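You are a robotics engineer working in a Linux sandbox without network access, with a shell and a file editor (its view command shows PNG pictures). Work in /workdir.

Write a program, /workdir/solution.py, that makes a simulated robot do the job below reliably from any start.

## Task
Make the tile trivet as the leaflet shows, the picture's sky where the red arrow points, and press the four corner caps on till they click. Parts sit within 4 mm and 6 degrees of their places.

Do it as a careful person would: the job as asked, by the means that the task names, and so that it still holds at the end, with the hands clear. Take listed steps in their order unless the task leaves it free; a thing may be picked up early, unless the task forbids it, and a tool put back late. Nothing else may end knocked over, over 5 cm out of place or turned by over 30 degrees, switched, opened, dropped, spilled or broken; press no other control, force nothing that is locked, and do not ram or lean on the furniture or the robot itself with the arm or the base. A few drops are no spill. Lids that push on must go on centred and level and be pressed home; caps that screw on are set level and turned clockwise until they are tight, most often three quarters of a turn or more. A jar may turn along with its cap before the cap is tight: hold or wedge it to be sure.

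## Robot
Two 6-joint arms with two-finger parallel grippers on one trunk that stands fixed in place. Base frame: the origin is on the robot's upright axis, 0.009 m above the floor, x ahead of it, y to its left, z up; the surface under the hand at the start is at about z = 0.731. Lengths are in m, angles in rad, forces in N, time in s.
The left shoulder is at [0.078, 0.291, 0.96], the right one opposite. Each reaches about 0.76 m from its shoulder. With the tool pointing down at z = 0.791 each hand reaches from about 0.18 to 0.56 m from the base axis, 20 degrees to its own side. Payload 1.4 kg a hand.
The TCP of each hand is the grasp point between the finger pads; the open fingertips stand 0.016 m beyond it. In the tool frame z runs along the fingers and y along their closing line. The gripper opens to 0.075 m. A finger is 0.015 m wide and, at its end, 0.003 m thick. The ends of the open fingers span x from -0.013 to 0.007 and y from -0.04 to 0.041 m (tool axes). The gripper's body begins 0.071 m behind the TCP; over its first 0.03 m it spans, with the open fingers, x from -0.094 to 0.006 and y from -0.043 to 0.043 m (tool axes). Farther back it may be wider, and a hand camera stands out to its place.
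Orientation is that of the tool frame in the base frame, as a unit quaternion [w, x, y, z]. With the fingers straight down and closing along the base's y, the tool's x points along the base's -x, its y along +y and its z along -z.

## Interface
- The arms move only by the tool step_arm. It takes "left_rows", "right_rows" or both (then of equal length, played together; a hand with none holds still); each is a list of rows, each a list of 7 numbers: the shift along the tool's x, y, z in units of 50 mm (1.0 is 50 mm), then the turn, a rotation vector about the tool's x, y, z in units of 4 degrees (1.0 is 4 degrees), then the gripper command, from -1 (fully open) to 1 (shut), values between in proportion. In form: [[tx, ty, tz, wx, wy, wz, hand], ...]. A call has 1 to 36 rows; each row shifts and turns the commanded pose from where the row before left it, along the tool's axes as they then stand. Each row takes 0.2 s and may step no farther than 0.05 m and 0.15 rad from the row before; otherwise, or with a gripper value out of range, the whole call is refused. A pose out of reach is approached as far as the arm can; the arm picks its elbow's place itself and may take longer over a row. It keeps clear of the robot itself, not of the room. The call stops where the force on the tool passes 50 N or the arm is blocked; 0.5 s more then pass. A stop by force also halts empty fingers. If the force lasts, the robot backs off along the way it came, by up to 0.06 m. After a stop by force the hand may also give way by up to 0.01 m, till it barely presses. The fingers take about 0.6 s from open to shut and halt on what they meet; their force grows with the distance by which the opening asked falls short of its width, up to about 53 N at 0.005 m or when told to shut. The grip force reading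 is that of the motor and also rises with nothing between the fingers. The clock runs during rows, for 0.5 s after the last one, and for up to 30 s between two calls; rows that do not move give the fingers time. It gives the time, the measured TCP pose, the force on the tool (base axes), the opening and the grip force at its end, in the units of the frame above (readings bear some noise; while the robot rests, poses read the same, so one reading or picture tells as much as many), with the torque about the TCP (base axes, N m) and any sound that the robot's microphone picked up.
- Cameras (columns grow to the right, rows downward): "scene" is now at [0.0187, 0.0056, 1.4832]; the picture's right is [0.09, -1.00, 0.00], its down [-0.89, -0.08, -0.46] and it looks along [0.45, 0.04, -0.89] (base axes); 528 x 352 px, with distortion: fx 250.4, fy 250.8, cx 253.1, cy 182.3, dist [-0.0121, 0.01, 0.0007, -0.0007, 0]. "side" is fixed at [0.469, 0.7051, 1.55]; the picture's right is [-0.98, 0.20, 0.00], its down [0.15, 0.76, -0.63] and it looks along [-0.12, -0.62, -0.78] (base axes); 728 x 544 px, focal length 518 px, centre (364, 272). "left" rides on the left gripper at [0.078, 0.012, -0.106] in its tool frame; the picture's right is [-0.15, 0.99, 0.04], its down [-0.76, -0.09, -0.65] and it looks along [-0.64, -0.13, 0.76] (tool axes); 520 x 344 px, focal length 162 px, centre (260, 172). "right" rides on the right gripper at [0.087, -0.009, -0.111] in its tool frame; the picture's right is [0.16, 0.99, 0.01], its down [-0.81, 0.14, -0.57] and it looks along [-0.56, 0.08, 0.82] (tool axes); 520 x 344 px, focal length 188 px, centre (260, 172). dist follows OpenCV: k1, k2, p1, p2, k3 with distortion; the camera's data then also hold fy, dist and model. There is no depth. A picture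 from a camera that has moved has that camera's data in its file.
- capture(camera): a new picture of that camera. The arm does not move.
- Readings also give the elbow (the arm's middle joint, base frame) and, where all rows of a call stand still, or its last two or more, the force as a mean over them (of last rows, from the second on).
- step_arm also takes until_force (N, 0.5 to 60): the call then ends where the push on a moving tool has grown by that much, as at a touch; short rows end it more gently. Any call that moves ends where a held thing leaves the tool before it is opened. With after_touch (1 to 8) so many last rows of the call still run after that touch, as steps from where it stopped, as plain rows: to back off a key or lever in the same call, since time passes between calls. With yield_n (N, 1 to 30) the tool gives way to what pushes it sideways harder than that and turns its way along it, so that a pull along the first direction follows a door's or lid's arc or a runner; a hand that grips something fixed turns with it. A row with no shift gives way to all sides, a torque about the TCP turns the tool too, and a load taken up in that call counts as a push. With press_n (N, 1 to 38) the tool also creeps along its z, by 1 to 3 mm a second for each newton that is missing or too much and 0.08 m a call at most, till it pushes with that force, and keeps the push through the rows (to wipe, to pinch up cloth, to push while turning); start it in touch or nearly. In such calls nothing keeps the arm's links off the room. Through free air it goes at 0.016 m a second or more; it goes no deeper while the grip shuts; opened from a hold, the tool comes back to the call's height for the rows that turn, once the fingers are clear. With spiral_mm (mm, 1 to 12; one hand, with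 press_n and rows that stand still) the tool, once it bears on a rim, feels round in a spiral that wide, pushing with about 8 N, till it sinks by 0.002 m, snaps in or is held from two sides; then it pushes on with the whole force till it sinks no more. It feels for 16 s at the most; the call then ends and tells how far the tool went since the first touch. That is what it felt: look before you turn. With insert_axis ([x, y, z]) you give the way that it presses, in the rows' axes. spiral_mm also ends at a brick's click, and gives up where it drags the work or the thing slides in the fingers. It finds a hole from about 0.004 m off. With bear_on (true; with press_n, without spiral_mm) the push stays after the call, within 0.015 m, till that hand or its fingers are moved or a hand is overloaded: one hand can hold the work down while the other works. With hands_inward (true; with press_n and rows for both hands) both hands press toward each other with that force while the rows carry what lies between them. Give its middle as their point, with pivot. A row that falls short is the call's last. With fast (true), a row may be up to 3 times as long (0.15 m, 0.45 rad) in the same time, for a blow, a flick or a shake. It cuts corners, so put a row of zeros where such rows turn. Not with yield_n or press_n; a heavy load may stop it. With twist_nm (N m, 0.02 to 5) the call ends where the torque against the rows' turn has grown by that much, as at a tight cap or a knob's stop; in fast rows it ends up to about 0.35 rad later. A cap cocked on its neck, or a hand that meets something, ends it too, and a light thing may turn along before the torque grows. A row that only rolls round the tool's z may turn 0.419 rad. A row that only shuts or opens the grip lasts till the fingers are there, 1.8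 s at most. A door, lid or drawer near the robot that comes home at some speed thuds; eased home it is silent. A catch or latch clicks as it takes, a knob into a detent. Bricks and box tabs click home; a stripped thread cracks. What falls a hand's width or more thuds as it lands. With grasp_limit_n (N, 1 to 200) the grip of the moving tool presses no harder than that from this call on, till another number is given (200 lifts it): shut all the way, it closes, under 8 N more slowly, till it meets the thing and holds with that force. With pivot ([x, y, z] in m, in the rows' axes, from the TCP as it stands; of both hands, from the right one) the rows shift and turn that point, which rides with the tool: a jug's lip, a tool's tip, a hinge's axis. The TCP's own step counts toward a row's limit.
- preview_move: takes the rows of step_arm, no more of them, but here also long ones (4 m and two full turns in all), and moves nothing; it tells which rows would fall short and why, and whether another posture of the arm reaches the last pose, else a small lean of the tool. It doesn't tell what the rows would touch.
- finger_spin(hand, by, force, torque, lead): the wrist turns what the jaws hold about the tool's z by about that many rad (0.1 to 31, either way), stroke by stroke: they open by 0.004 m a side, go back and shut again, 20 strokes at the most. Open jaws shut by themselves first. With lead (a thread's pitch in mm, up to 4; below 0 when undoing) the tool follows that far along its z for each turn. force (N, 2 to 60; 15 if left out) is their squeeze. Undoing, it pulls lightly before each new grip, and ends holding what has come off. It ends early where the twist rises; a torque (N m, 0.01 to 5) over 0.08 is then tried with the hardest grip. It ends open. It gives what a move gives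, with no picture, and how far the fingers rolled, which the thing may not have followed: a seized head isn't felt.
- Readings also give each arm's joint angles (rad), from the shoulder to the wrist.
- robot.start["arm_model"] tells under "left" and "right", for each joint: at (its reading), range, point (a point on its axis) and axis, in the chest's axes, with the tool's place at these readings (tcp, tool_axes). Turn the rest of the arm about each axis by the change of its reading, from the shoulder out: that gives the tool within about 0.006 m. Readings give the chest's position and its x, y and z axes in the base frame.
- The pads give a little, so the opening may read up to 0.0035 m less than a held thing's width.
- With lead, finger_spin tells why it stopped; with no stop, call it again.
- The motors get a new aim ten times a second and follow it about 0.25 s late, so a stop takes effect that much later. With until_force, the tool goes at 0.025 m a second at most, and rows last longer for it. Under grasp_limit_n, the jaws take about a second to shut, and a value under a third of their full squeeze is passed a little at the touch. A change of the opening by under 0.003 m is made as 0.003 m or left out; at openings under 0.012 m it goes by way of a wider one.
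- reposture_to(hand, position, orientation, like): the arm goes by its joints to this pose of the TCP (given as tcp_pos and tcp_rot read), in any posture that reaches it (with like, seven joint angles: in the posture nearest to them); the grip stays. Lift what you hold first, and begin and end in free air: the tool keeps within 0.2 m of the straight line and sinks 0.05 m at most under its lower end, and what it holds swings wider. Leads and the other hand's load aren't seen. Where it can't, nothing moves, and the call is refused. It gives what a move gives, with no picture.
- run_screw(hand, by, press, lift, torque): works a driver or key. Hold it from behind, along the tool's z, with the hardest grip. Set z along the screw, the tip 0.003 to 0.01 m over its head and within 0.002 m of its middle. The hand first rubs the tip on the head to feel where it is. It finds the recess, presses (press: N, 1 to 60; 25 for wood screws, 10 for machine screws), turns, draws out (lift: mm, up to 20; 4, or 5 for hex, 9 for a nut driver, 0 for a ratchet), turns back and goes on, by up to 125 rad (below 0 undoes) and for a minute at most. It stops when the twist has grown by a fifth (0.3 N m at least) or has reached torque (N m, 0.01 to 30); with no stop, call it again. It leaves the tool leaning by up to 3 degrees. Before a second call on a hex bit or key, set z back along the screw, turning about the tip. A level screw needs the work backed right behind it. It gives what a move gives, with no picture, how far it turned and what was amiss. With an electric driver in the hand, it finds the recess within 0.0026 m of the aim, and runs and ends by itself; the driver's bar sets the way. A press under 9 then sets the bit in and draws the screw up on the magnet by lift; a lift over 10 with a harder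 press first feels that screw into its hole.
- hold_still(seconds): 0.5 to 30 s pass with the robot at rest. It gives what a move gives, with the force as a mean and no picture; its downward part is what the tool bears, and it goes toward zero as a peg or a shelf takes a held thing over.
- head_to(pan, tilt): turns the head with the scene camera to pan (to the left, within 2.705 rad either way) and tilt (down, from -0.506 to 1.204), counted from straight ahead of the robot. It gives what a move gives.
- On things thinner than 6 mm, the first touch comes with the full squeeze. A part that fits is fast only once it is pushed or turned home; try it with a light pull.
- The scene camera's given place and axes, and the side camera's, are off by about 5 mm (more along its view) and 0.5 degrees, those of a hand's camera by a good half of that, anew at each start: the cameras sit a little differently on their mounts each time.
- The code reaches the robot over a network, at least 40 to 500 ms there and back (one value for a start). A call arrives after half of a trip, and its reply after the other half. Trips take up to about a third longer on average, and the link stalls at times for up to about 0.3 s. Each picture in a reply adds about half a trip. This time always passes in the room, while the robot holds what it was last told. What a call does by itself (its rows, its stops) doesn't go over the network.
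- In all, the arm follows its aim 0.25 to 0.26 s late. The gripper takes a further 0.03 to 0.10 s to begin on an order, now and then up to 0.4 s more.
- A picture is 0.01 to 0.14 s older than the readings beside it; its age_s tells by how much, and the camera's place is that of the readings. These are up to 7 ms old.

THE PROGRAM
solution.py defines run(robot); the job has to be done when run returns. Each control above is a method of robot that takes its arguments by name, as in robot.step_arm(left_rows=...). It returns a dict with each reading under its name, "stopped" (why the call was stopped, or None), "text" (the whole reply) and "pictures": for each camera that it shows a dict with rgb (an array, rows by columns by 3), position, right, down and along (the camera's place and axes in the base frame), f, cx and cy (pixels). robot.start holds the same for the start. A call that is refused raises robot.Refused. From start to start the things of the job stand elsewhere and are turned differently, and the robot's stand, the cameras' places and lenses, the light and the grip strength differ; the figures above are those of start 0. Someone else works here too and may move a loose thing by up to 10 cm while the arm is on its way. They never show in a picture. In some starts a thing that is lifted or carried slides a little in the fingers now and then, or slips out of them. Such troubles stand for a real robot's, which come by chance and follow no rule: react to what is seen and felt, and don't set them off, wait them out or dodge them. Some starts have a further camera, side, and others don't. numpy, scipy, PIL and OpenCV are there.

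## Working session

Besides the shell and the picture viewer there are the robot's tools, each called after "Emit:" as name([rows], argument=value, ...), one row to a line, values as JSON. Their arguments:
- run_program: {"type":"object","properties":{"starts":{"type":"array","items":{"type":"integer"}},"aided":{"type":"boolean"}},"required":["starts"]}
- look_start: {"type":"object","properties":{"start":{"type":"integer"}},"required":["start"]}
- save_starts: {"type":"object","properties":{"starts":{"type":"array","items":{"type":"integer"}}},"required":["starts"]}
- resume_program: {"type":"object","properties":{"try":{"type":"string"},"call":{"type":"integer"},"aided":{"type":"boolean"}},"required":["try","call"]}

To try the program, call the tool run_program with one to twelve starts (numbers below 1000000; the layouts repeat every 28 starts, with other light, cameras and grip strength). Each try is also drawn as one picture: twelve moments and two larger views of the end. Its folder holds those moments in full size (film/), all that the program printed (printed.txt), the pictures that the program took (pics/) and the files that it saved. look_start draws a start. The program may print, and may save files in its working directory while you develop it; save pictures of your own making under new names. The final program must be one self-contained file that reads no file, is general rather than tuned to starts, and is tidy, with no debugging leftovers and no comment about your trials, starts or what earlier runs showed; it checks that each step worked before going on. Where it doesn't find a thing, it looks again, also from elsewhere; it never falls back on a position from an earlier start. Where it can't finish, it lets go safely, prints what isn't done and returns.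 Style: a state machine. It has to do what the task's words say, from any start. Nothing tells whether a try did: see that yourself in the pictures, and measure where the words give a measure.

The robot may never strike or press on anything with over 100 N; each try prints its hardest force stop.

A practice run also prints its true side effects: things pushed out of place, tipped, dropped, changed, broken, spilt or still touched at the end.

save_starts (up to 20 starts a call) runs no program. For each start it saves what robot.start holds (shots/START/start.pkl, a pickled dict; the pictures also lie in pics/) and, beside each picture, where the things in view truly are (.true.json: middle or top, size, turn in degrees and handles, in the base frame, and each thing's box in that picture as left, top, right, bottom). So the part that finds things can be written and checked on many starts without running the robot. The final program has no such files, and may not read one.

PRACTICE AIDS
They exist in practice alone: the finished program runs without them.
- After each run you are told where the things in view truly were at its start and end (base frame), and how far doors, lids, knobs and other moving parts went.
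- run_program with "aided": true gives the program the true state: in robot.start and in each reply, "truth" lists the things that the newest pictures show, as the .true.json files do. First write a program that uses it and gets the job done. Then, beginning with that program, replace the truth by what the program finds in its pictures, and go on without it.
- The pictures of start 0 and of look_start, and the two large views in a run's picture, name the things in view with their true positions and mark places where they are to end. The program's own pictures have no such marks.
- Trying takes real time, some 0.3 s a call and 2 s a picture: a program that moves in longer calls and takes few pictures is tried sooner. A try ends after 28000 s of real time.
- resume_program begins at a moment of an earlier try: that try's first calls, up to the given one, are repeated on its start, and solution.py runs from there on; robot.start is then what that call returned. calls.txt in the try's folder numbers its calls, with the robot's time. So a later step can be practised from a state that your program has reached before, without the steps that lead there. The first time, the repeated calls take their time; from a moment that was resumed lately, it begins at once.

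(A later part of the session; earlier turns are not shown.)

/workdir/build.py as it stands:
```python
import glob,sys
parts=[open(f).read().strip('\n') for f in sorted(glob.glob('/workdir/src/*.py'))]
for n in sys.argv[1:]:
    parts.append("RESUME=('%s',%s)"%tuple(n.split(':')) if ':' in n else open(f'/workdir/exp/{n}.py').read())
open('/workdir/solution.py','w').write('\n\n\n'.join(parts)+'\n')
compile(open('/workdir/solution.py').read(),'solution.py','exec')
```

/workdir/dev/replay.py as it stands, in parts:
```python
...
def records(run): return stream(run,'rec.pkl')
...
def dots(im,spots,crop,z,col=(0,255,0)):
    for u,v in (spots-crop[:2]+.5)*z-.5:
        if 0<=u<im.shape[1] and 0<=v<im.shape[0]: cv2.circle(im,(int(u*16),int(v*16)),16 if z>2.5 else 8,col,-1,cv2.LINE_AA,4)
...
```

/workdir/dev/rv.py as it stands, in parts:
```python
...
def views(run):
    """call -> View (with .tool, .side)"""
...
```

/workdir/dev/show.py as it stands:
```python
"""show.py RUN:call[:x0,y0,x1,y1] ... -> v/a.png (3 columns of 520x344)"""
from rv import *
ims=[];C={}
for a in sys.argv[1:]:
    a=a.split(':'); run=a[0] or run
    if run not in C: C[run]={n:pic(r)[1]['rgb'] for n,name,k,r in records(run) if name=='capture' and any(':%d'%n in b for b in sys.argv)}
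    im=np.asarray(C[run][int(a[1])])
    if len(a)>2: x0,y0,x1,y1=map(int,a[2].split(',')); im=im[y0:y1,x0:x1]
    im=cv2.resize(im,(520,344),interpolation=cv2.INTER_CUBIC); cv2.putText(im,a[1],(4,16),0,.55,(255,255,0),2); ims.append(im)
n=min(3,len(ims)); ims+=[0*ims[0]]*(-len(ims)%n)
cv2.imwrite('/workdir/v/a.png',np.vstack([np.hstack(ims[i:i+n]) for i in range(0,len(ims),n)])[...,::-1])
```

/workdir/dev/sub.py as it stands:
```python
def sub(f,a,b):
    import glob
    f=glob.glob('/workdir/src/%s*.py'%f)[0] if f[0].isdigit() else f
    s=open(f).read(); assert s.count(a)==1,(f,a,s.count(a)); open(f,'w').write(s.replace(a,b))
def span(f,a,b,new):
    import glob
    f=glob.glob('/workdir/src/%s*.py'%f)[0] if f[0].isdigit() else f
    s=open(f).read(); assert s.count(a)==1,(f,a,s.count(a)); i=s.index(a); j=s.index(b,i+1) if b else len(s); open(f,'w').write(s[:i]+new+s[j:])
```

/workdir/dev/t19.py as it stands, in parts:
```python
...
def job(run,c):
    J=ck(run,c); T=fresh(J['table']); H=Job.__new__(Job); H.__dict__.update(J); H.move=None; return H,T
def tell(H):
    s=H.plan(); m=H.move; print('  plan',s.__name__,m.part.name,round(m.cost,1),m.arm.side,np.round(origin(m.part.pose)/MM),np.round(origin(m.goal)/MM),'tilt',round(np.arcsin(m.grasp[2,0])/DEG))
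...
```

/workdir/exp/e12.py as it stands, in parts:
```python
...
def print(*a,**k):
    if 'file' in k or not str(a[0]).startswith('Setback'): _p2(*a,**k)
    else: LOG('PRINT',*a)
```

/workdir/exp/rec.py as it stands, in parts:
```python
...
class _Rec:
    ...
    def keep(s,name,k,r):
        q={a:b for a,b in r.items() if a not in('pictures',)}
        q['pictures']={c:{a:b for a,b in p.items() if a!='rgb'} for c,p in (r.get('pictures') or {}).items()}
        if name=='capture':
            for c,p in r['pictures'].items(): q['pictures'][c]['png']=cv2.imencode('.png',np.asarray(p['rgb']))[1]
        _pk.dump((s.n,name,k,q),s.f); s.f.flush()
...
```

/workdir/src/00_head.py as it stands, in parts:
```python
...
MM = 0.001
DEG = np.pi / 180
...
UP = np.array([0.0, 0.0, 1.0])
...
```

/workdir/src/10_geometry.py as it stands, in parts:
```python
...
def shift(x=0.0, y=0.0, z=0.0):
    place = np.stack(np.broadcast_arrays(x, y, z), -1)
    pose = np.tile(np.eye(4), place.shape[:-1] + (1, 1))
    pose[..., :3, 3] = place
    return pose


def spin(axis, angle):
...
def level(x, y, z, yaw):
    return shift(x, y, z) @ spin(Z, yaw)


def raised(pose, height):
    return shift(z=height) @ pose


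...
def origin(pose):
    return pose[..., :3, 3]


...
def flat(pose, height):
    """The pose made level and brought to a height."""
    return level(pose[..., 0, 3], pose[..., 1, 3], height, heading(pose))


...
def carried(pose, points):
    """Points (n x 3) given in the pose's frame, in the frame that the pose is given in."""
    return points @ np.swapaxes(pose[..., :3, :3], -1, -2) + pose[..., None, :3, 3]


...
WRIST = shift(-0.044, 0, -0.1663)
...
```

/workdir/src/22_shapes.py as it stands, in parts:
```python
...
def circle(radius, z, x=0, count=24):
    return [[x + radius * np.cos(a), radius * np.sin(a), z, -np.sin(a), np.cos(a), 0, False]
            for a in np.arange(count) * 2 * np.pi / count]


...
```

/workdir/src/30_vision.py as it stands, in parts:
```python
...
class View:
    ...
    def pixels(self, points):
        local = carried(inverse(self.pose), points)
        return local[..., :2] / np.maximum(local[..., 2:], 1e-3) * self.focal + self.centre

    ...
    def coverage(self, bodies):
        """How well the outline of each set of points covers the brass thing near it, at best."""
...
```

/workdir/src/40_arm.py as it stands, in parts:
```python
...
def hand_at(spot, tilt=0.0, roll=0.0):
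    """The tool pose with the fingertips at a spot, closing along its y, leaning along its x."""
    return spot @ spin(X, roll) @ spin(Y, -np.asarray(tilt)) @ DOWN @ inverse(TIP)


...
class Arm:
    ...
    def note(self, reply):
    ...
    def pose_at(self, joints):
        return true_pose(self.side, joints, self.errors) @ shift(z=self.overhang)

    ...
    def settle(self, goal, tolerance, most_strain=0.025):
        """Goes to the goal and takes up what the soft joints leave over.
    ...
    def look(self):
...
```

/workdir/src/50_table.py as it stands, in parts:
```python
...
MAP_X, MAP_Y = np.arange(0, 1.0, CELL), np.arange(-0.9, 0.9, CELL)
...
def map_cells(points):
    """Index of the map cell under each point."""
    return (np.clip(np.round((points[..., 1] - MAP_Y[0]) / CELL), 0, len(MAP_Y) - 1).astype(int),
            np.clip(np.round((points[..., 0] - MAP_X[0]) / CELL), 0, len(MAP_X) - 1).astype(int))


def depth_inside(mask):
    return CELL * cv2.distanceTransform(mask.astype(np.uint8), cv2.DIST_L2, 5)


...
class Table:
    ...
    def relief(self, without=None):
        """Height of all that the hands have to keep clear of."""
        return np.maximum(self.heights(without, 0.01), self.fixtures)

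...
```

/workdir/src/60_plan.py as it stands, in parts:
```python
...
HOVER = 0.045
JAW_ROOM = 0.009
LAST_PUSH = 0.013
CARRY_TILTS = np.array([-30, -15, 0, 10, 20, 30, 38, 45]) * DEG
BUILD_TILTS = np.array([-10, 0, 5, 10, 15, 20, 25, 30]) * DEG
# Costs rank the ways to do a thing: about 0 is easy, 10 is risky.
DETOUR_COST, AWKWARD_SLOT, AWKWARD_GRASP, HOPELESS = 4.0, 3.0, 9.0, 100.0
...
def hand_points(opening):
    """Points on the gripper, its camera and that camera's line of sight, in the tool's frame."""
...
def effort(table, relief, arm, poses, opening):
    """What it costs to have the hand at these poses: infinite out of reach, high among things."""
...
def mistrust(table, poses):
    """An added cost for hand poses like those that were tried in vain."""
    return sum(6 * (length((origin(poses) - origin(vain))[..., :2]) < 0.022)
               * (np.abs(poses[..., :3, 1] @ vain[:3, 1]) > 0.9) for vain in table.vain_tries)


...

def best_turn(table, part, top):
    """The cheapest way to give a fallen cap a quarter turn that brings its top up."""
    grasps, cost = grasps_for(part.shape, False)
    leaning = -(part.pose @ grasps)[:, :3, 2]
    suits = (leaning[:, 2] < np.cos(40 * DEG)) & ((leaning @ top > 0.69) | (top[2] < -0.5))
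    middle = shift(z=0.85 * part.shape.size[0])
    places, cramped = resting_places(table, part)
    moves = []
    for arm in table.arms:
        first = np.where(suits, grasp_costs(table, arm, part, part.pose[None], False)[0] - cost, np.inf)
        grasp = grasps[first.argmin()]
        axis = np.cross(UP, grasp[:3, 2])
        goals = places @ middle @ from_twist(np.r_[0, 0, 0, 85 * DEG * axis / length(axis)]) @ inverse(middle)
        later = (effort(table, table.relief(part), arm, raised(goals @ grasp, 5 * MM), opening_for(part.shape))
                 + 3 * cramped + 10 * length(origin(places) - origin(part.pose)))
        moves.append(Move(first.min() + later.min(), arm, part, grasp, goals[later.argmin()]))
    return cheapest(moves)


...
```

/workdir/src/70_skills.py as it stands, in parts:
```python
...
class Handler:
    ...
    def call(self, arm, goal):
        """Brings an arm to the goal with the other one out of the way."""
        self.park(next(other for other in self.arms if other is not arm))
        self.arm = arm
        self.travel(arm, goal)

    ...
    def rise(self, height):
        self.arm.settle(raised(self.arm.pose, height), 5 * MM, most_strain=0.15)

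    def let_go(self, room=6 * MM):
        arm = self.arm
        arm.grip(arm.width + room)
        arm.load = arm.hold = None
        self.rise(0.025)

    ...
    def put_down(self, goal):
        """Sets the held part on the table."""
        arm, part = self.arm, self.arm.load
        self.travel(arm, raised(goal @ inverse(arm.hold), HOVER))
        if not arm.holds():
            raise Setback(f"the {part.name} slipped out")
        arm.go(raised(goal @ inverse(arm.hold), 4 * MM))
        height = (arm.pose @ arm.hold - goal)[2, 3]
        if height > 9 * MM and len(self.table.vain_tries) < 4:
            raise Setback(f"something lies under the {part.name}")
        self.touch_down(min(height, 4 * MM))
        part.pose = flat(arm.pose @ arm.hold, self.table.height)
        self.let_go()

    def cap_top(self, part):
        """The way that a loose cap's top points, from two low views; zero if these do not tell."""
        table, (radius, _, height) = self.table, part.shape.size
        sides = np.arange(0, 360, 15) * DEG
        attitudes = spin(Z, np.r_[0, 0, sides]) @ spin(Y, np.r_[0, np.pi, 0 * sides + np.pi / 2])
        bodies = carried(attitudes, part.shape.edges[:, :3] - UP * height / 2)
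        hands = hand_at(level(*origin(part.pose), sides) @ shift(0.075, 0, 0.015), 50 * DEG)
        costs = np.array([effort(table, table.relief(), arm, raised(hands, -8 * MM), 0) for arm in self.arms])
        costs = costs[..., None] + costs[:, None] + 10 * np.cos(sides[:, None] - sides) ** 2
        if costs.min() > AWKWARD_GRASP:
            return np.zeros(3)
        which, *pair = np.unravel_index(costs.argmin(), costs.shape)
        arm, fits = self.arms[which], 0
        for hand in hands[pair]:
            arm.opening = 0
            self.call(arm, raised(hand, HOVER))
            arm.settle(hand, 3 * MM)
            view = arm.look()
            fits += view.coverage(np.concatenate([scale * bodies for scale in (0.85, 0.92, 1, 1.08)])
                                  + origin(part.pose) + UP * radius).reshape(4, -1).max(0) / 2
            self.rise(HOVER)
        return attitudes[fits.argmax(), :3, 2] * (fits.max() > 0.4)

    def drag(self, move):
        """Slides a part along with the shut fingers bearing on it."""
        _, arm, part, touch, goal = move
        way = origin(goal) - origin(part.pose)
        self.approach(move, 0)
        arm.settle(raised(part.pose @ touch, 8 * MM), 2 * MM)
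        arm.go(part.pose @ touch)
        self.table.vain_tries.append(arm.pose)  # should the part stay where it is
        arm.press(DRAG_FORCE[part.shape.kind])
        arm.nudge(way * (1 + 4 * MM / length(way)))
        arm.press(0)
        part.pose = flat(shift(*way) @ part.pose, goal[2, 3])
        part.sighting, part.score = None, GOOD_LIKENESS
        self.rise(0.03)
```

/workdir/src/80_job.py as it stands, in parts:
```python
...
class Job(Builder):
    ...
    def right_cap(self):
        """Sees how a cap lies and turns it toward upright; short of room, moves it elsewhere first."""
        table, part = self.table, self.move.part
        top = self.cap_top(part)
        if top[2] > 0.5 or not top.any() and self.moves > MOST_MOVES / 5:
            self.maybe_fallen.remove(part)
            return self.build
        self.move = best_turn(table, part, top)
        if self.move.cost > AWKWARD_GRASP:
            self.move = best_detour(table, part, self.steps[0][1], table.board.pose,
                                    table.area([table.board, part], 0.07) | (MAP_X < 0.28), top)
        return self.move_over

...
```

```bash
cd /workdir/dev && grep -n "unlike_brass\|0.22" ../src/30*.py ../src/50*.py; cat > t22.py <<'E'
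from t19 import *
V=views('029_start8'); H,T=job('029_start8',1765)
v=V[1765]
im=up(v.rgb.astype(np.uint8),2)
arm=H.arms[1]
q=np.array([-0.1,1.1,0.9,1.2,0.9,1.7]); P=arm.pose_at(q)
dots(im,v.pixels(carried(P,hand_points(0))),np.array([0,0,0,0]),2,(0,255,0))
fx=(T.fixtures/0.3*255).clip(0,255).astype(np.uint8); fx=np.dstack([fx,fx,np.uint8(T.top)*80])
r,c=map_cells(carried(P,hand_points(0))); fx[r,c]=(255,0,0)
w=origin(P@WRIST); print(origin(P),w,T.height)
r,c=map_cells(w); cv2.circle(fx,(int(c),int(r)),2,(0,255,0),-1)
fx=cv2.resize(np.ascontiguousarray(fx.transpose(1,0,2)[::-1,::-1][:,250:750]),(704,704))
cv2.imwrite('/workdir/v/a.png',np.hstack([im,fx])[...,::-1])
E
python t22.py; cd ..; ./lg 029_start8 1765 1775
```

```text
../src/30_vision.py:130:        unlike_brass = length(picture[:, :, None] - BRASS_TONES).min(2)
../src/30_vision.py:131:        scores = cv2.GaussianBlur(np.tanh(8 * (unexpected - unlike_brass)) * seen, (0, 0), 4.5)
../src/50_table.py:207:        cap.pose = shift(*view.at_height(spot, floor + 7 * MM)[:2], floor) if score > 0.22 else None
../src/50_table.py:235:                 | np.outer(np.abs(MAP_Y) < PLATFORM[1, 1], MAP_X < 0.225))
[ 0.56 -0.25  0.82] [ 0.56 -0.35  0.96] 0.7442028819331495
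1765 fit board [-3 -1.4 0 0 0 0.9] 0.61
1765 STATE plan cap t=2783 real=3255
1765 STATE right_cap cap t=2783 real=3256
1765 travel right [624.8 -301.8 814.5] [0 0.8 1.7 -0.3 0 0]
1767 go [3.2 -0.1 3.1] left [-1.3 0.4 -0.3] [-0.1 0.5 0]
1768 go [-1.3 0.4 -45.3] left [1 -0.8 1.1] [0 -0.3 0]
1769 COVER up 0.97 inv 0.91 side 0.96 120
1770 go [0 0 45] left [-0.4 -0.5 1.1] [0 -0.1 0]
1770 travel right [562 -239 814.5] [-0.1 1.1 0.9 1.2 0.9 1.7]
1772 go [-1.4 2.1 -2] left [0.5 1.1 0.5] [0.1 0 -0.1]
1773 go [0.5 1.1 -44.5] left [-10.5 1.6 -16.2] [-1.8 -0.6 2.2]
1774 !! stopped in row 2 (right hand): the arm was blocked (forearm on something outside); the commanded pose is now the measured one []
1774 PRINT Setback: stopped in row 2 (right hand): the arm was blocked (forearm on something outside); the commanded pose is now the measured one
1774 STATE recover cap t=2803 real=3268
1774 let_go
1775 grip 6.0 6.1 [-1.3 0.1 0.5]
```

View /workdir/v/a.png

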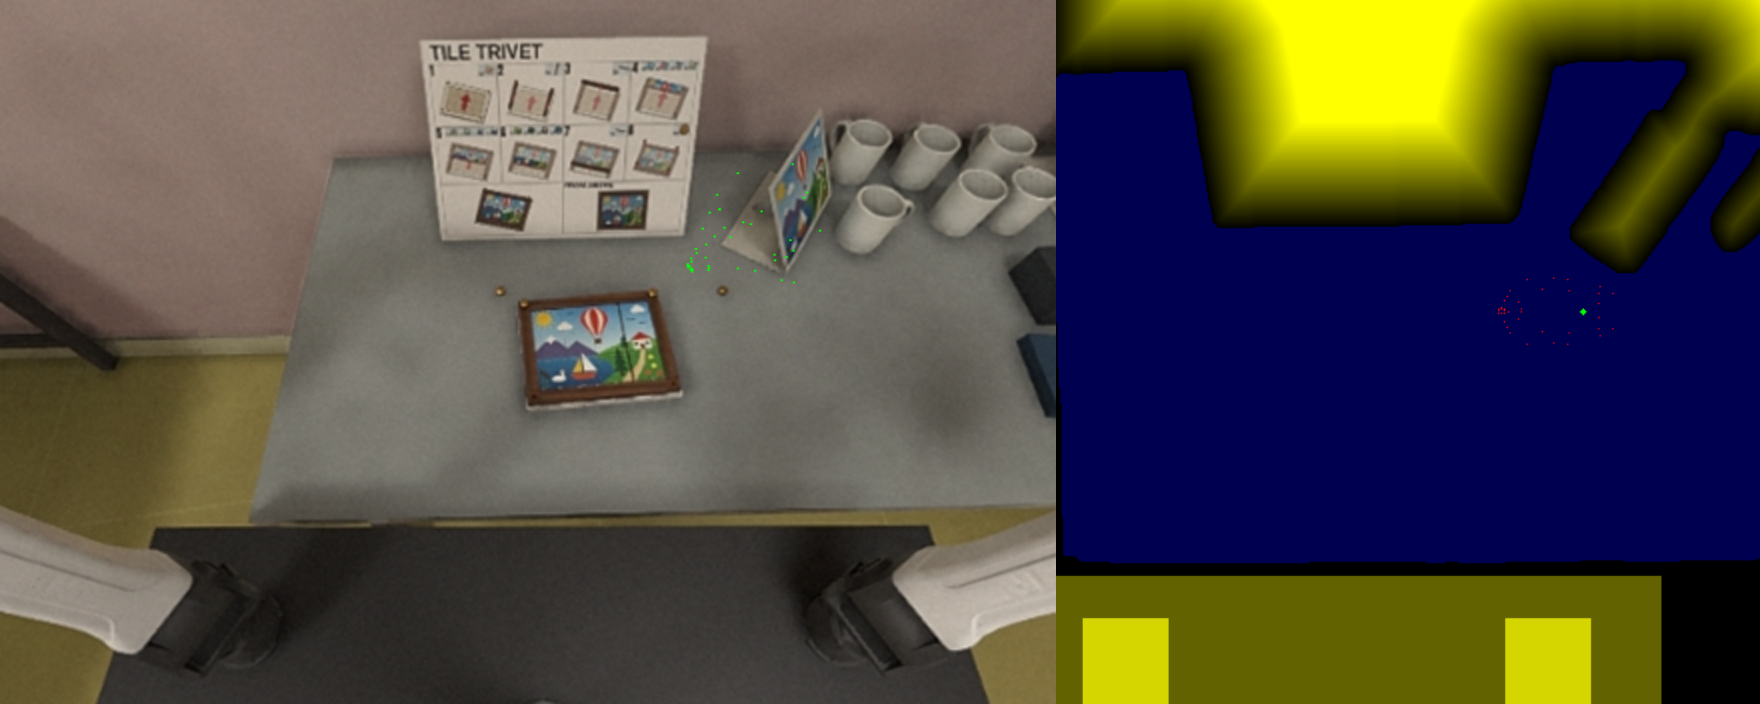

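```bash
cd /workdir && grep -h "!! stopped" runs/02*/log.txt | sed -E 's/.*hand\): //' | cut -c1-70 | sort | uniq -c; grep -c "arm was blocked" runs/02*/log.txt | grep -v ':0'; cd dev; cat > t23.py <<'E'
from t19 import *
for run in sorted(glob.glob('/workdir/runs/02[4689]*')):
    run=os.path.basename(run)
    J=ck(run); T=J['table']; arms={a.side:a for a in J['arms']}
    far=depth_inside(T.walls==0)-T.walls
    out=[]
    for n,name,k,r in records(run):
        if name=='step_arm' and n>90:
            for s,a in arms.items():
                if s+'_rows' in k:
                    a.note(r); P=a.pose; w=origin(P@WRIST)
                    if P[2,3]<T.height+0.035: out.append((round(float(far[map_cells(w)])/MM),n,round(w[0]/MM),round(w[1]/MM),round((w[2]-T.height)/MM)))
    out.sort(); keep=[]
    for o in out:
        if all(abs(o[1]-q[1])>15 for q in keep): keep.append(o)
    print(run,keep[:3])
E
python t23.py
```

```text
      3 the arm was blocked (forearm on something outside); the commanded pose
      3 the arm was blocked; the commanded pose is now the measured one []
      1 the force on the tool passed its limit at 113 N (the readings are from
     17 the held thing left the tool; the commanded pose is now the measured o
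runs/029_start8/log.txt:12
024_start14 [(80, 188, 395, 382, 184), (84, 695, 584, 300, 178), (88, 157, 384, 380, 186)]
024_start3 [(68, 513, 545, 148, 205), (72, 810, 500, 407, 176), (95, 745, 519, 135, 199)]
026_start40 [(30, 940, 587, 302, 195), (61, 1045, 552, -202, 189), (72, 129, 534, -505, 187)]
026_start43 [(7, 466, 515, -497, 184), (10, 951, 526, 319, 192), (24, 581, 255, -236, 175)]
026_start51 [(113, 233, 567, 264, 194), (116, 969, 538, -440, 191), (120, 1315, 591, -158, 166)]
026_start53 [(6, 996, 521, 473, 189), (10, 740, 454, 462, 184), (34, 760, 477, 441, 201)]
026_start55 [(53, 1259, 581, 179, 182), (64, 1282, 581, 117, 178), (82, 1209, 615, -327, 187)]
026_start57 [(14, 703, 511, 554, 201), (36, 369, 592, 415, 188), (48, 966, 559, 370, 191)]
028_start2 [(66, 1005, 622, 342, 201), (70, 1024, 606, 331, 187), (79, 783, 573, 301, 189)]
028_start4 [(62, 396, 562, 155, 186), (92, 1097, 537, -299, 201), (98, 788, 523, 149, 185)]
028_start6 [(53, 860, 448, 375, 185), (76, 742, 492, 362, 189), (79, 148, 539, 398, 194)]
028_start7 [(-22, 1833, 194, -648, 168), (-21, 1959, 202, -647, 168), (-21, 2024, 204, -646, 167)]
029_start10 [(34, 972, 573, 165, 170), (39, 1028, 567, 176, 177), (42, 301, 563, 166, 205)]
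029_start11 [(-2, 1094, 463, 376, 186), (39, 789, 541, -423, 189), (50, 126, 351, 342, 190)]
029_start16 [(4, 1084, 569, -353, 201), (52, 1458, 544, -146, 200), (70, 1547, 483, 177, 166)]
029_start4 [(48, 762, 579, -270, 195), (64, 1238, 563, -280, 190), (68, 800, 569, -395, 206)]
029_start8 [(42, 1758, 561, -353, 184), (56, 428, 560, -486, 196), (66, 1381, 522, -428, 201)]
029_start9 [(40, 2152, 383, -660, 118), (56, 2119, 363, -657, 118), (69, 1602, 345, -658, 118)]
```

```bash
cd /workdir && for r in runs/028* runs/029*; do r=$(basename $r); ./lg $r 0 9999 'TOP|STATE move .*cap|grip 0.0 1|touch_down' | awk -v r=$r '/TOP/{ if(turn) print r,n,last,"w",w,"->",$3,$4,$5; last=$3" "$4" "$5; n=$1; turn=0} /STATE move/{turn=($NF=="-45.0"||$NF=="45.0"); w=""} /grip 0.0/{if(w=="")w=$4}'; done | tr '\n' ';' | sed 's/_start/_/g'; echo; ./lg 029_start8 1328 1378 | grep -v "fit board" | cut -c1-130 | head -60
```

```text
028_2 1452 [0 0 -1] w  -> [0 0 -1];028_2 1484 [0 0 -1] w 14.6 -> [0 0 1];028_2 1753 [0 0 -1] w 15.0 -> [0.7 0.7 0];028_2 1816 [-1 -0.3 0] w 15.1 -> [0 0 1];028_6 1143 [0 0 -1] w 14.9 -> [0 0 -1];028_6 1182 [0 0 -1] w 14.9 -> [0 0 1];028_7 993 [0 0 -1] w 14.3 -> [0 0 1];028_7 1210 [0.3 1 0] w 14.3 -> [0 0 0];029_10 982 [-1 0 0] w 15.2 -> [0 0 1];029_10 1196 [-1 0 0] w 14.7 -> [0.3 -1 0];029_10 1342 [-1 0 0] w 15.7 -> [0 0 1];029_10 1470 [0.3 1 0] w 15.4 -> [0 0 1];029_11 1379 [-1 0 0] w 15.4 -> [-0.7 0.7 0];029_11 1415 [-0.7 0.7 0] w 15.7 -> [0 0 1];029_11 1487 [-0.5 0.9 0] w 15.7 -> [0 0 1];029_16 1520 [-0.7 -0.7 0] w 14.3 -> [0.5 0.9 0];029_16 1619 [-1 -0.3 0] w 14.3 -> [0 0 1];029_4 1354 [0 0 -1] w 14.9 -> [0 0 1];029_8 1061 [-0.9 -0.5 0] w 13.9 -> [0.7 -0.7 0];029_8 1129 [-1 0.3 0] w 13.9 -> [-0.5 0.9 0];029_8 1161 [-0.5 0.9 0] w 13.9 -> [0 0 1];029_8 1340 [-1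 0.3 0] w 13.9 -> [0 -1 0];029_8 1410 [-0.7 -0.7 0] w 13.9 -> [1 0 0];029_8 1474 [-0.5 0.9 0] w  -> [0 -1 0];029_8 1550 [-1 0 0] w 14.3 -> [0.3 -1 0];029_8 1611 [-0.9 -0.5 0] w 13.9 -> [0.3 -1 0];029_8 1672 [-1 0 0] w 13.9 -> [0 0 1];029_9 1466 [-1 -0.3 0] w 14.8 -> [-0.9 -0.5 0];029_9 1498 [-0.9 -0.5 0] w  -> [0.9 0.5 0];029_9 1560 [0 1 0] w  -> [-0.9 -0.5 0];029_9 1583 [-0.9 -0.5 0] w 14.4 -> [0 0 1];029_9 1697 [-0.5 -0.9 0] w 14.4 -> [0.9 -0.5 0];029_9 1799 [-0.5 0.9 0] w 14.8 -> [0 0 1];029_9 1973 [-0.9 -0.5 0] w  -> [0.3 1 0];029_9 1998 [0.3 1 0] w 14.8 -> [-0.7 -0.7 0];029_9 2033 [-0.7 -0.7 0] w 14.8 -> [-0.9 -0.5 0];029_9 2065 [-0.9 -0.5 0] w 14.8 -> [0 1 0];029_9 2099 [0 1 0] w 14.8 -> [0 1 0];029_9 2137 [0 1 0] w 11.2 -> [0 0 -1];029_9 2170 [0 0 -1] w 14.8 -> [0 0 1];
1328 go [0.1 1.4 1.1] left [1.2 -0.9 0.2] [0 -0.2 -0.2]
1329 STATE plan cap t=2050 real=2548
1329 STATE right_cap cap t=2050 real=2550
1329 travel right [543.8 -380.2 814.5] [-0.2 0.6 2.1 -0.4 0.2 0.1]
1331 go [0.3 -2.1 -0.7] left [-0.3 -0.9 1.2] [0.5 -0.1 0.1]
1332 go [-0.3 -0.9 -43.8] left [-1.7 1.9 -1.8] [-0.4 0.4 0.1]
1333 go [-1.7 1.9 -1.8] left [0.4 0 0.1] [-0.1 -0.3 -0.1]
1334 COVER up 0.91 inv 0.91 side 0.97 345
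1335 go [0 0 45] left [1.1 -0.2 2.5] [0 0 -0.3]
1335 travel right [481 -317.4 814.5] [-0.3 0.9 1.3 1.2 0.8 1.9]
1337 go [-0.7 -0.4 -2.2] left [-0.5 1 0] [0 0 -0.2]
1338 go [-0.5 1 -45] left [0.1 0.8 0.2] [-0.3 0 -0.1]
1339 COVER up 0.71 inv 0.69 side 0.77 165
1340 go [0 0 45] left [1.5 -0.4 2.6] [0.1 0.2 -0.3]
1340 TOP [-1 0.3 0] [481 -380.2 744.2]
1340 STATE move_over cap t=2072 real=2566
1340 STATE move 0.19 right cap [481 -380.2] 180 -> [502.2 -373.9] 147 tilt -45.0
1340 pick
1340 travel right [475 -378 807.5] [-0.1 0.4 2.3 -0.4 -0.2 -0.2]
1342 go [-1 -1.2 -2.1] left [-0.5 -0.7 -0.5] [0.1 0 0.3]
1343 search cap [6 0 0] 0.69
1343 fit cap [-0.5 -0.1 0 0 0 0] 0.75
1344 go [-1.6 -2.4 -29.5] left [-0.6 1.5 0.6] [-0.2 0.2 -0.4]
1345 search cap [-7.5 1.5 0] 0.59
1345 fit cap [1.3 0.1 0 0 0 0] 0.54
1346 go [-3.3 1.5 0.6] left [0 0.3 -0.6] [-0.1 -0.1 0.2]
1347 search cap [-9 0 0] 0.58
1347 fit cap [0.3 -0.4 0 0 0 0] 0.56
1348 go [1.2 2.4 -0.6] left [1.3 -1.3 0.3] [0.1 -0.1 0]
1349 search cap [-9 3 0] 0.58
1349 fit cap [0 -1.2 0 0 0 0] 0.62
1350 go [1.5 -1.4 -15.7] left [-0.1 -0.4 1.6] [0.2 0 0]
1351 go [-0.1 -0.4 1.6] left [1.1 -0.8 1] [0.2 -0.6 0.2]
1352 go [1.1 -0.8 1] left [-1.3 1.3 -0.9] [-0.2 0.6 -0.1]
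1353 go [-1.3 1.3 -0.9] left [0.3 -0.2 -1] [-0.2 -0.1 -0.2]
1354 grip 0.0 13.9 [-0.1 0.1 -0.1]
1355 go [0 0 20] left [0.8 0 1.9] [-0.1 -0.1 0.1]
1356 fit cap [-1 -0.5 0 0 0 0] 0.57
1356 put_down
1356 travel right [496.9 -390.1 804] [-0.5 1 1.4 0.9 0.7 -1.4]
1358 go [-1.1 1.9 -2.7] left [0.3 1.3 0.3] [0 0.1 0]
1359 go [0.3 1.3 -40.7] left [0.9 -0.1 -1.1] [0.1 0 -0.3]
1359 touch_down
1360 nudge [0 0 -6] -> [0.5 -0.3 -1] [0 0 0] [-1.5 1 2.4]
1361 nudge [0 0 -2] -> [0.4 -0.3 -0.1] [0.1 0 0.2] [-2.2 0.3 3.7]
1361 let_go
1362 grip 19.9 20.1 [-0.1 0.4 0.5]
1363 go [0 0 25] left [-0.4 -1.3 8.8] [0.3 0.1 0.2]
1364 go [-0.4 -1.3 8.8] left [1.3 -1.5 1.1] [-0.3 0 0.3]
1364 STATE survey cap t=2105 real=2603
1364 travel right [200 -560 976] [-1.1 0.2 1.5 1.3 0 -0.1]
1366 go [0.5 1.1 0] left [-0.3 -0.4 -0.4] [0.1 -0.2 0.1]
1367 STATE plan cap t=2109 real=2608
1367 STATE right_cap cap t=2109 real=2609
1367 travel right [480.9 -453.4 814.5] [-0.1 0.9 1.3 1 -0.9 -1.8]
1369 go [0.5 -1.1 0.6] left [-0.7 -0.9 0.2] [0.3 -0.2 0.1]
1370 go [-0.7 -0.9 -44.8] left [-0.3 -0.3 -1.6] [-0.1 0.2 -0.4]
1371 COVER up 0.92 inv 0.88 side 0.97 90
1372 go [0 0 45] left [0.9 0.3 3.2] [-0.2 0.1 0.5]
1372 travel right [557.8 -409 814.5] [-0.2 0.6 2 -0.4 0 -0.1]
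```

```bash
cd /workdir && for a in 1340 1410 1550 1672 1161; do ./lg 029_start8 $a $((a+26)) 'put_down|grip|nudge' | tr '\n' ';' | cut -c1-260; echo; done; cd dev; python - <<'E'
import subprocess,re
args=[]
for a in 1340,1410,1672:
    t=subprocess.run(['/workdir/lg','029_start8',str(a),str(a+26),'fit cap'],capture_output=True,text=True).stdout.split('\n')[:-1]
    args.append([int(l.split()[0]) for l in t][-2:])
l=['029_start8:%d:222,120,312,180'%x[i] for i in (0,1) for x in args]
subprocess.run(['python','show.py']+l)
E
```

```text
1354 grip 0.0 13.9 [-0.1 0.1 -0.1];1356 put_down;1360 nudge [0 0 -6] -> [0.5 -0.3 -1] [0 0 0] [-1.5 1 2.4];1361 nudge [0 0 -2] -> [0.4 -0.3 -0.1] [0.1 0 0.2] [-2.2 0.3 3.7];1362 grip 19.9 20.1 [-0.1 0.4 0.5];

1421 grip 0.0 13.9 [0.3 -0.8 -0.1];1423 put_down;1427 nudge [0 0 -6] -> [-0.1 0 -0.4] [0 0.1 0] [-6.2 0.5 14.2];1428 nudge [0 0 -2] -> [0.1 0.1 0.2] [0 0.2 0.1] [-8 1.3 16.6];1429 grip 19.9 19.4 [-1.3 1.5 1.3];

1559 grip 0.0 14.3 [-0.1 0.5 0];1561 put_down;1565 nudge [0 0 -6] -> [0.5 -0.9 -0.8] [0.1 0.1 0.3] [-1.2 1.3 2.7];1566 nudge [0 0 -2] -> [0 -0.2 -0.3] [0.2 0 0] [-2.6 1.5 4.6];1567 grip 19.9 20.1 [-0.2 0.3 0.8];

1679 grip 0.0 13.9 [0.5 -0.4 0.2];1681 put_down;1685 nudge [0 0 -6] -> [0.3 -0.5 -1.6] [0 0 0] [-2.5 0.2 2.6];1686 nudge [0 0 -2] -> [0.3 -0.7 0.5] [-0.1 0.2 0.2] [0.6 -2.5 3];1687 grip 19.9 20.1 [0.2 0.6 0.2];

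1172 grip 0.0 13.9 [0.8 -0.1 0.4];1174 put_down;1178 nudge [0 0 -6] -> [-0.2 -0.2 -2.6] [-0.1 0.1 -0.1] [-2.3 0 4.1];1179 nudge [0 0 -2] -> [0 0 0] [0 0 0] [-3.8 -0.8 5.8];1180 grip 19.9 20.1 [2.9 0.3 1.1];
```

View /workdir/v/a.png

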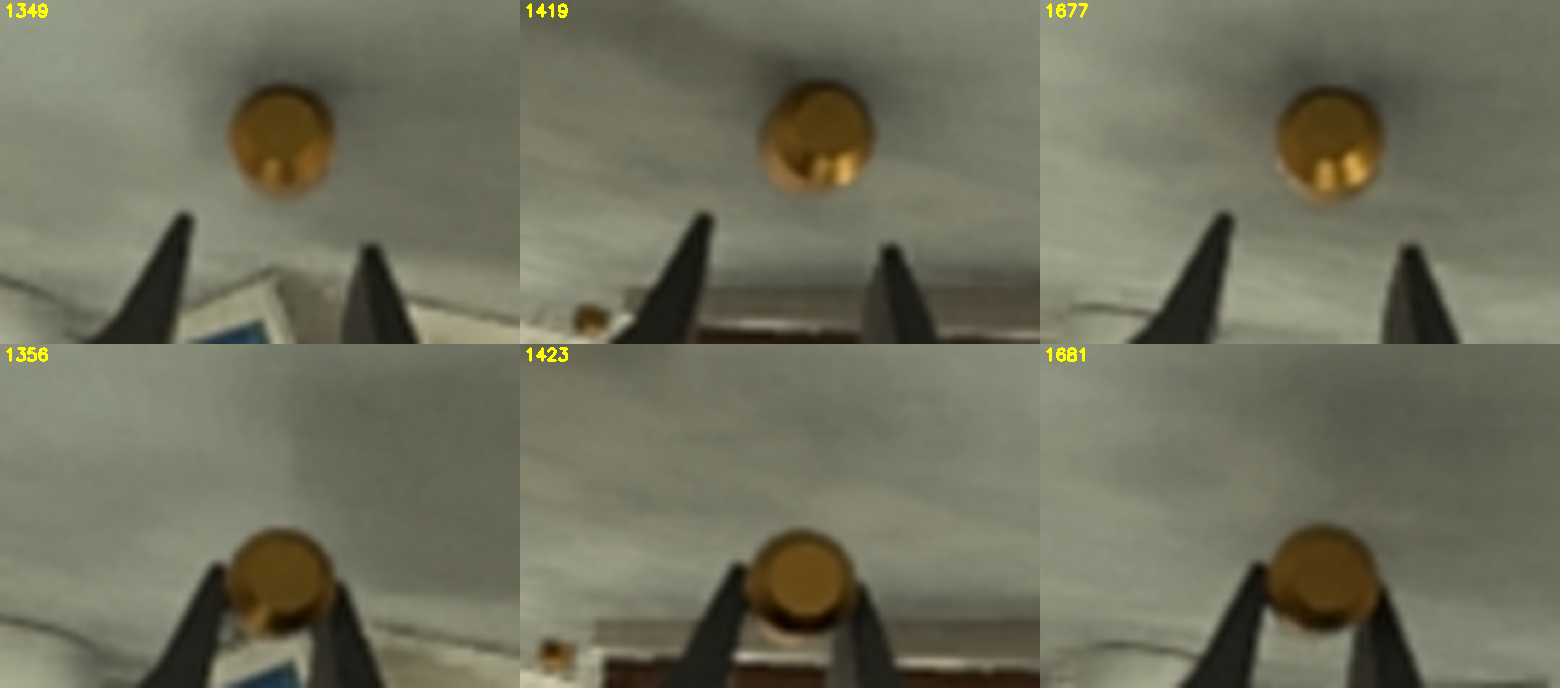

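```bash
cd /workdir/dev && python - <<'E'
from sub import *
sub('70','''        part.pose = flat(arm.pose @ arm.hold, self.table.height)
        self.let_go()
''','''        part.pose = flat(arm.pose @ arm.hold, self.table.height)
        self.let_go(0.02 if part.name == "cap" else JAW_ROOM)
''')
span('70','    def cap_top(','    def drag(','''    def cap_top(self, part):
        """The way that a loose cap's top points, from two low views; zero if these do not tell."""
        (radius, _, height), (arm, hands) = part.shape.size, low_views(self.table, part)
        attitudes = spin(Z, np.r_[0, 0, COMPASS]) @ spin(Y, np.r_[0, np.pi, 0 * COMPASS + np.pi / 2])
        bodies = carried(attitudes, part.shape.edges[:, :3] - UP * height / 2)
        bodies = np.concatenate([scale * bodies for scale in (0.85, 0.92, 1, 1.08)])
        arm.opening, fits = 0, np.zeros(len(attitudes))
        for hand in hands:
            self.call(arm, raised(hand, HOVER))
            arm.settle(hand, 3 * MM)
            fits += arm.look().coverage(bodies + origin(part.pose) + UP * radius).reshape(4, -1).max(0)
            self.rise(HOVER)
        return attitudes[fits.argmax(), :3, 2] * (fits.max() > 0.8)

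''')
sub('60','''def best_turn(''','''def low_views(table, part):
    """An arm and two of its poses that see a cap from low down and square to each other, if any do."""
    hands = hand_at(level(*origin(part.pose), COMPASS) @ shift(0.075, 0, 0.015), 50 * DEG)
    wrists = origin(hands @ WRIST)[:, None] + np.array(circle(WRIST_RADIUS, 0))[:, :3]
    risk = 200 * table.walls[map_cells(wrists)].max(1) + mistrust(table, hands)
    costs = np.array([effort(table, table.relief(), arm, raised(hands, -8 * MM), 0) + risk for arm in table.arms])
    costs = costs[..., None] + costs[:, None] + 10 * np.cos(COMPASS[:, None] - COMPASS) ** 2
    which, *pair = np.unravel_index(costs.argmin(), costs.shape)
    return table.arms[which], hands[pair] if costs.min() < AWKWARD_GRASP else []


def best_turn(''')
sub('60','''LAST_PUSH = 0.013
''','''LAST_PUSH = 0.013
WRIST_RADIUS = 0.08
COMPASS = np.arange(0, 360, 15) * DEG
''')
sub('80','| (MAP_X < 0.28), top)','| (MAP_X < 0.28) | (MAP_X > 0.5), top)')
E
cd ..; cat exp/e11.py; python build.py rec e11
```

```text
# ---- practice only: tumble a cap on the table and right it again
_rng=np.random.default_rng()
def _trial(s):
    T=s.table
    while s.ungauged: s.feel_board()
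    s.survey()
    s.steps=s.steps[-4:]
    cap=min(s.wanted(),key=lambda p:easiest_grasp(T,p,p.pose[None])[0])
    for n in range(9):
        try:
            others=[T.board]+[p for p in T.loose() if p is not cap]
            room=depth_inside(T.top&~T.area(others,0)&(MAP_X>0.2))
            P=level(*combinations(np.arange(.3,.5,.02),np.arange(-.5,.5,.02)),T.height,0.)
            P=P[np.argsort(-room[map_cells(origin(P))])[:12]]; LOG('ROOM',room[map_cells(origin(P))][[0,-1]]/MM)
            g=grasps_for(cap.shape,False)[0]
            m=cheapest(best_of(cap,a,grasp_costs(T,a,cap,cap.pose[None],False)+grasp_costs(T,a,cap,P,False),P,g) for a in T.arms)
            s.pick(m); a=m.arm
            for _ in range(200):
                goal=raised(m.goal,_rng.uniform(.02,.05))@spin(Z,_rng.uniform(0,7))@spin(X,_rng.uniform(0.3,1.3) if n%3 else 0.1)@spin(Z,_rng.uniform(0,7))@inverse(a.hold)
                if effort(T,T.relief(cap),a,goal[None],.02)[0]<2: break
            s.travel(a,goal); a.grip(a.width+.01); LOG('DROP',origin(m.goal)/MM); a.load=a.hold=None; s.rise(.04); cap.pose=None
            for k in range(6):
                if s.survey()==s.look_around: s.look_around()
                if cap.pose is None: LOG('PRINT lost'); return
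                s.maybe_fallen=[cap]; s.move=Move(0,a,cap,None,None)
                if s.right_cap()==s.build: LOG('PRINT upright'); break
                try: s.move_over()
                except Setback as e: LOG('PRINT',e); s.recover()
        except Setback as e: LOG('PRINT',e); s.recover(); s.survey()
        T.vain_tries.clear()
        if cap.pose is None: break
    s.overview()
Job.plan=_trial
```

Emit:
run_program(starts=[8,9])

```text
start 8: the program ran to its end; ended at 1731 s after 1030 calls; force stops 0; side effects: none; picture: runs/030_start8/film.png
truly, at the start (base frame, m): trivet board middle [0.455, -0.083, 0.758], turned -84.0 degrees; short rail middle [0.35, 0.265, 0.747], turned 110.0 degrees; long rail middle [0.246, -0.037, 0.747], turned -87.0 degrees; short rail middle [0.323, -0.439, 0.747], turned 128.0 degrees; long rail middle [0.319, -0.047, 0.747], turned -91.0 degrees; sun tile middle [0.438, -0.42, 0.745], turned 179.0 degrees; cloud tile middle [0.48, 0.247, 0.745], turned -122.0 degrees; balloon tile middle [0.546, 0.325, 0.745], turned 120.0 degrees; birds tile middle [0.59, -0.483, 0.745], turned 10.0 degrees; peak tile middle [0.411, -0.25, 0.745], turned -16.0 degrees; ridge tile middle [0.492, 0.123, 0.745], turned 126.0 degrees; basket tile middle [0.573, 0.155, 0.745], turned 118.0 degrees; house tile middle [0.293, -0.268, 0.745], turned 72.0 degrees; swan tile middle [0.605, 0.26, 0.745], turned -115.0 degrees; boat tile middle [0.518, -0.395, 0.745], turned -102.0 degrees; fir tile middle [0.495, -0.313, 0.745], turned -134.0 degrees
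truly, at the end (base frame, m): trivet board middle [0.455, -0.083, 0.758], turned -84.0 degrees; short rail middle [0.35, 0.265, 0.747], turned 110.0 degrees; long rail middle [0.246, -0.037, 0.747], turned -87.0 degrees; short rail middle [0.317, -0.45, 0.747], turned 135.0 degrees; long rail middle [0.319, -0.047, 0.747], turned -91.0 degrees; sun tile middle [0.439, -0.42, 0.745], turned 180.0 degrees; cloud tile middle [0.48, 0.247, 0.745], turned -122.0 degrees; balloon tile middle [0.546, 0.325, 0.745], turned 120.0 degrees; birds tile middle [0.59, -0.483, 0.745], turned 10.0 degrees; peak tile middle [0.417, -0.251, 0.745], turned -19.0 degrees; ridge tile middle [0.492, 0.123, 0.745], turned 126.0 degrees; basket tile middle [0.573, 0.155, 0.745], turned 118.0 degrees; house tile middle [0.293, -0.268, 0.745], turned 72.0 degrees; swan tile middle [0.605, 0.26, 0.745], turned -115.0 degrees; boat tile middle [0.518, -0.395, 0.745], turned -102.0 degrees; fir tile middle [0.496, -0.314, 0.745], turned -134.0 degrees

start 9: the program ran to its end; ended at 1230 s after 728 calls; force stops 0; side effects: none; picture: runs/030_start9/film.png
truly, at the start (base frame, m): trivet board middle [0.501, -0.082, 0.752], turned -83.0 degrees; short rail middle [0.378, 0.212, 0.741], turned -61.0 degrees; long rail middle [0.286, -0.016, 0.741], turned -83.0 degrees; short rail middle [0.435, -0.334, 0.741], turned -82.0 degrees; long rail middle [0.366, -0.158, 0.741], turned -87.0 degrees; sun tile middle [0.479, 0.301, 0.739], turned -91.0 degrees; cloud tile middle [0.469, 0.095, 0.739], turned 36.0 degrees; balloon tile middle [0.558, 0.328, 0.739], turned 85.0 degrees; birds tile middle [0.686, -0.203, 0.739], turned -85.0 degrees; peak tile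 middle [0.502, -0.343, 0.739], turned -38.0 degrees; ridge tile middle [0.547, -0.491, 0.739], turned -98.0 degrees; basket tile middle [0.625, -0.483, 0.739], turned -107.0 degrees; house tile middle [0.441, -0.529, 0.739], turned -90.0 degrees; swan tile middle [0.487, 0.187, 0.739], turned -69.0 degrees; boat tile middle [0.65, -0.344, 0.739], turned -19.0 degrees; fir tile middle [0.623, 0.273, 0.739], turned 30.0 degrees
truly, at the end (base frame, m): trivet board middle [0.501, -0.082, 0.752], turned -83.0 degrees; short rail middle [0.378, 0.212, 0.741], turned -61.0 degrees; long rail middle [0.286, -0.016, 0.741], turned -83.0 degrees; short rail middle [0.435, -0.334, 0.741], turned -82.0 degrees; long rail middle [0.366, -0.158, 0.741], turned -87.0 degrees; sun tile middle [0.479, 0.301, 0.739], turned -91.0 degrees; cloud tile middle [0.469, 0.095, 0.739], turned 36.0 degrees; balloon tile middle [0.558, 0.328, 0.739], turned 85.0 degrees; birds tile middle [0.686, -0.203, 0.739], turned -85.0 degrees; peak tile middle [0.502, -0.343, 0.739], turned -38.0 degrees; ridge tile middle [0.547, -0.491, 0.739], turned -98.0 degrees; basket tile middle [0.625, -0.483, 0.739], turned -107.0 degrees; house tile middle [0.441, -0.529, 0.739], turned -90.0 degrees; swan tile middle [0.487, 0.187, 0.739], turned -69.0 degrees; boat tile middle [0.65, -0.344, 0.739], turned -19.0 degrees; fir tile middle [0.623, 0.273, 0.739], turned 30.0 degrees
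```

```bash
cd /workdir && for r in 030_start8 030_start9; do ./lg $r 90 9999 'DROP|PRINT|TOP|STATE move [-0-9]' | sed -E 's/STATE move.*tilt/t/; s/(TOP \[[^]]*\]).*/\1/; s/DROP.*/DROP/; s/PRINT //; s/^[0-9]+ t/t/' | tr '\n' ';'; echo; done
```

```text
122 DROP;136 TOP [-0.7 0.7 0];t -45.0;155 something lies under the cap;178 TOP [-0.7 -0.7 0];t -45.0;209 TOP [0 0 1];209 upright;222 DROP;236 TOP [-0.7 0.7 0];t -45.0;250 something lies under the cap;272 TOP [0.7 0.7 0];t -0.0;303 TOP [-0.7 0.7 0];t -45.0;337 TOP [0 0 1];337 upright;350 DROP;364 TOP [-0.5 -0.9 0];t -45.0;398 TOP [0 0 -1];t -45.0;412 something lies under the cap;434 TOP [0 0 -1];t -45.0;446 something lies under the cap;470 TOP [0 0 1];470 upright;484 DROP;498 TOP [0 0 1];498 upright;514 DROP;528 TOP [0 0 -1];t -45.0;542 something lies under the cap;564 TOP [0 0 -1];t -45.0;577 something lies under the cap;600 TOP [0 0 -1];t -45.0;613 something lies under the cap;635 TOP [0 0 -1];t -45.0;650 something lies under the cap;672 TOP [0 0 1];672 upright;685 DROP;700 TOP [0 0 -1];t -45.0;733 TOP [-0.9 -0.5 0];t -45.0;755 TOP [0 0 0];t -0.0;786 TOP [0 0 -1];t -45.0;817 TOP [0 1 0];t -45.0;850 TOP [0.5 0.9 0];t -45.0;882 DROP;896 TOP [0 -1 0];t -45.0;928 TOP [0 0 1];928 upright;942 DROP;989 TOP [0.3 -1 0];t 15.0;the cap is not where it was seen;1030 lost;
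128 stopped in row 15 (right hand): the held thing left the tool; the commanded pose is now the measured one;145 DROP;161 TOP [-1 -0.3 0];t -45.0;the fingers missed the cap;186 TOP [-0.5 0.9 0];t -45.0;219 TOP [0 0 1];219 upright;233 DROP;247 TOP [0 0 1];247 upright;263 DROP;278 TOP [0 0 -1];t -45.0;314 TOP [0.9 0.5 0];t -20.0;349 TOP [-1 0.3 0];t -0.0;379 TOP [-1 0 0];t -45.0;411 TOP [0 0 1];411 upright;422 something is in the hand's way;448 DROP;462 TOP [0 0 1];462 upright;477 DROP;492 TOP [0 0 -1];t -45.0;529 TOP [0 0 1];529 upright;541 DROP;555 TOP [0 0 -1];t -45.0;594 TOP [-0.5 0.9 0];t -20.0;626 TOP [-1 0 0];t -0.0;657 TOP [-1 0 0];t -45.0;694 TOP [0 0 1];694 upright;709 something is in the hand's way;
```

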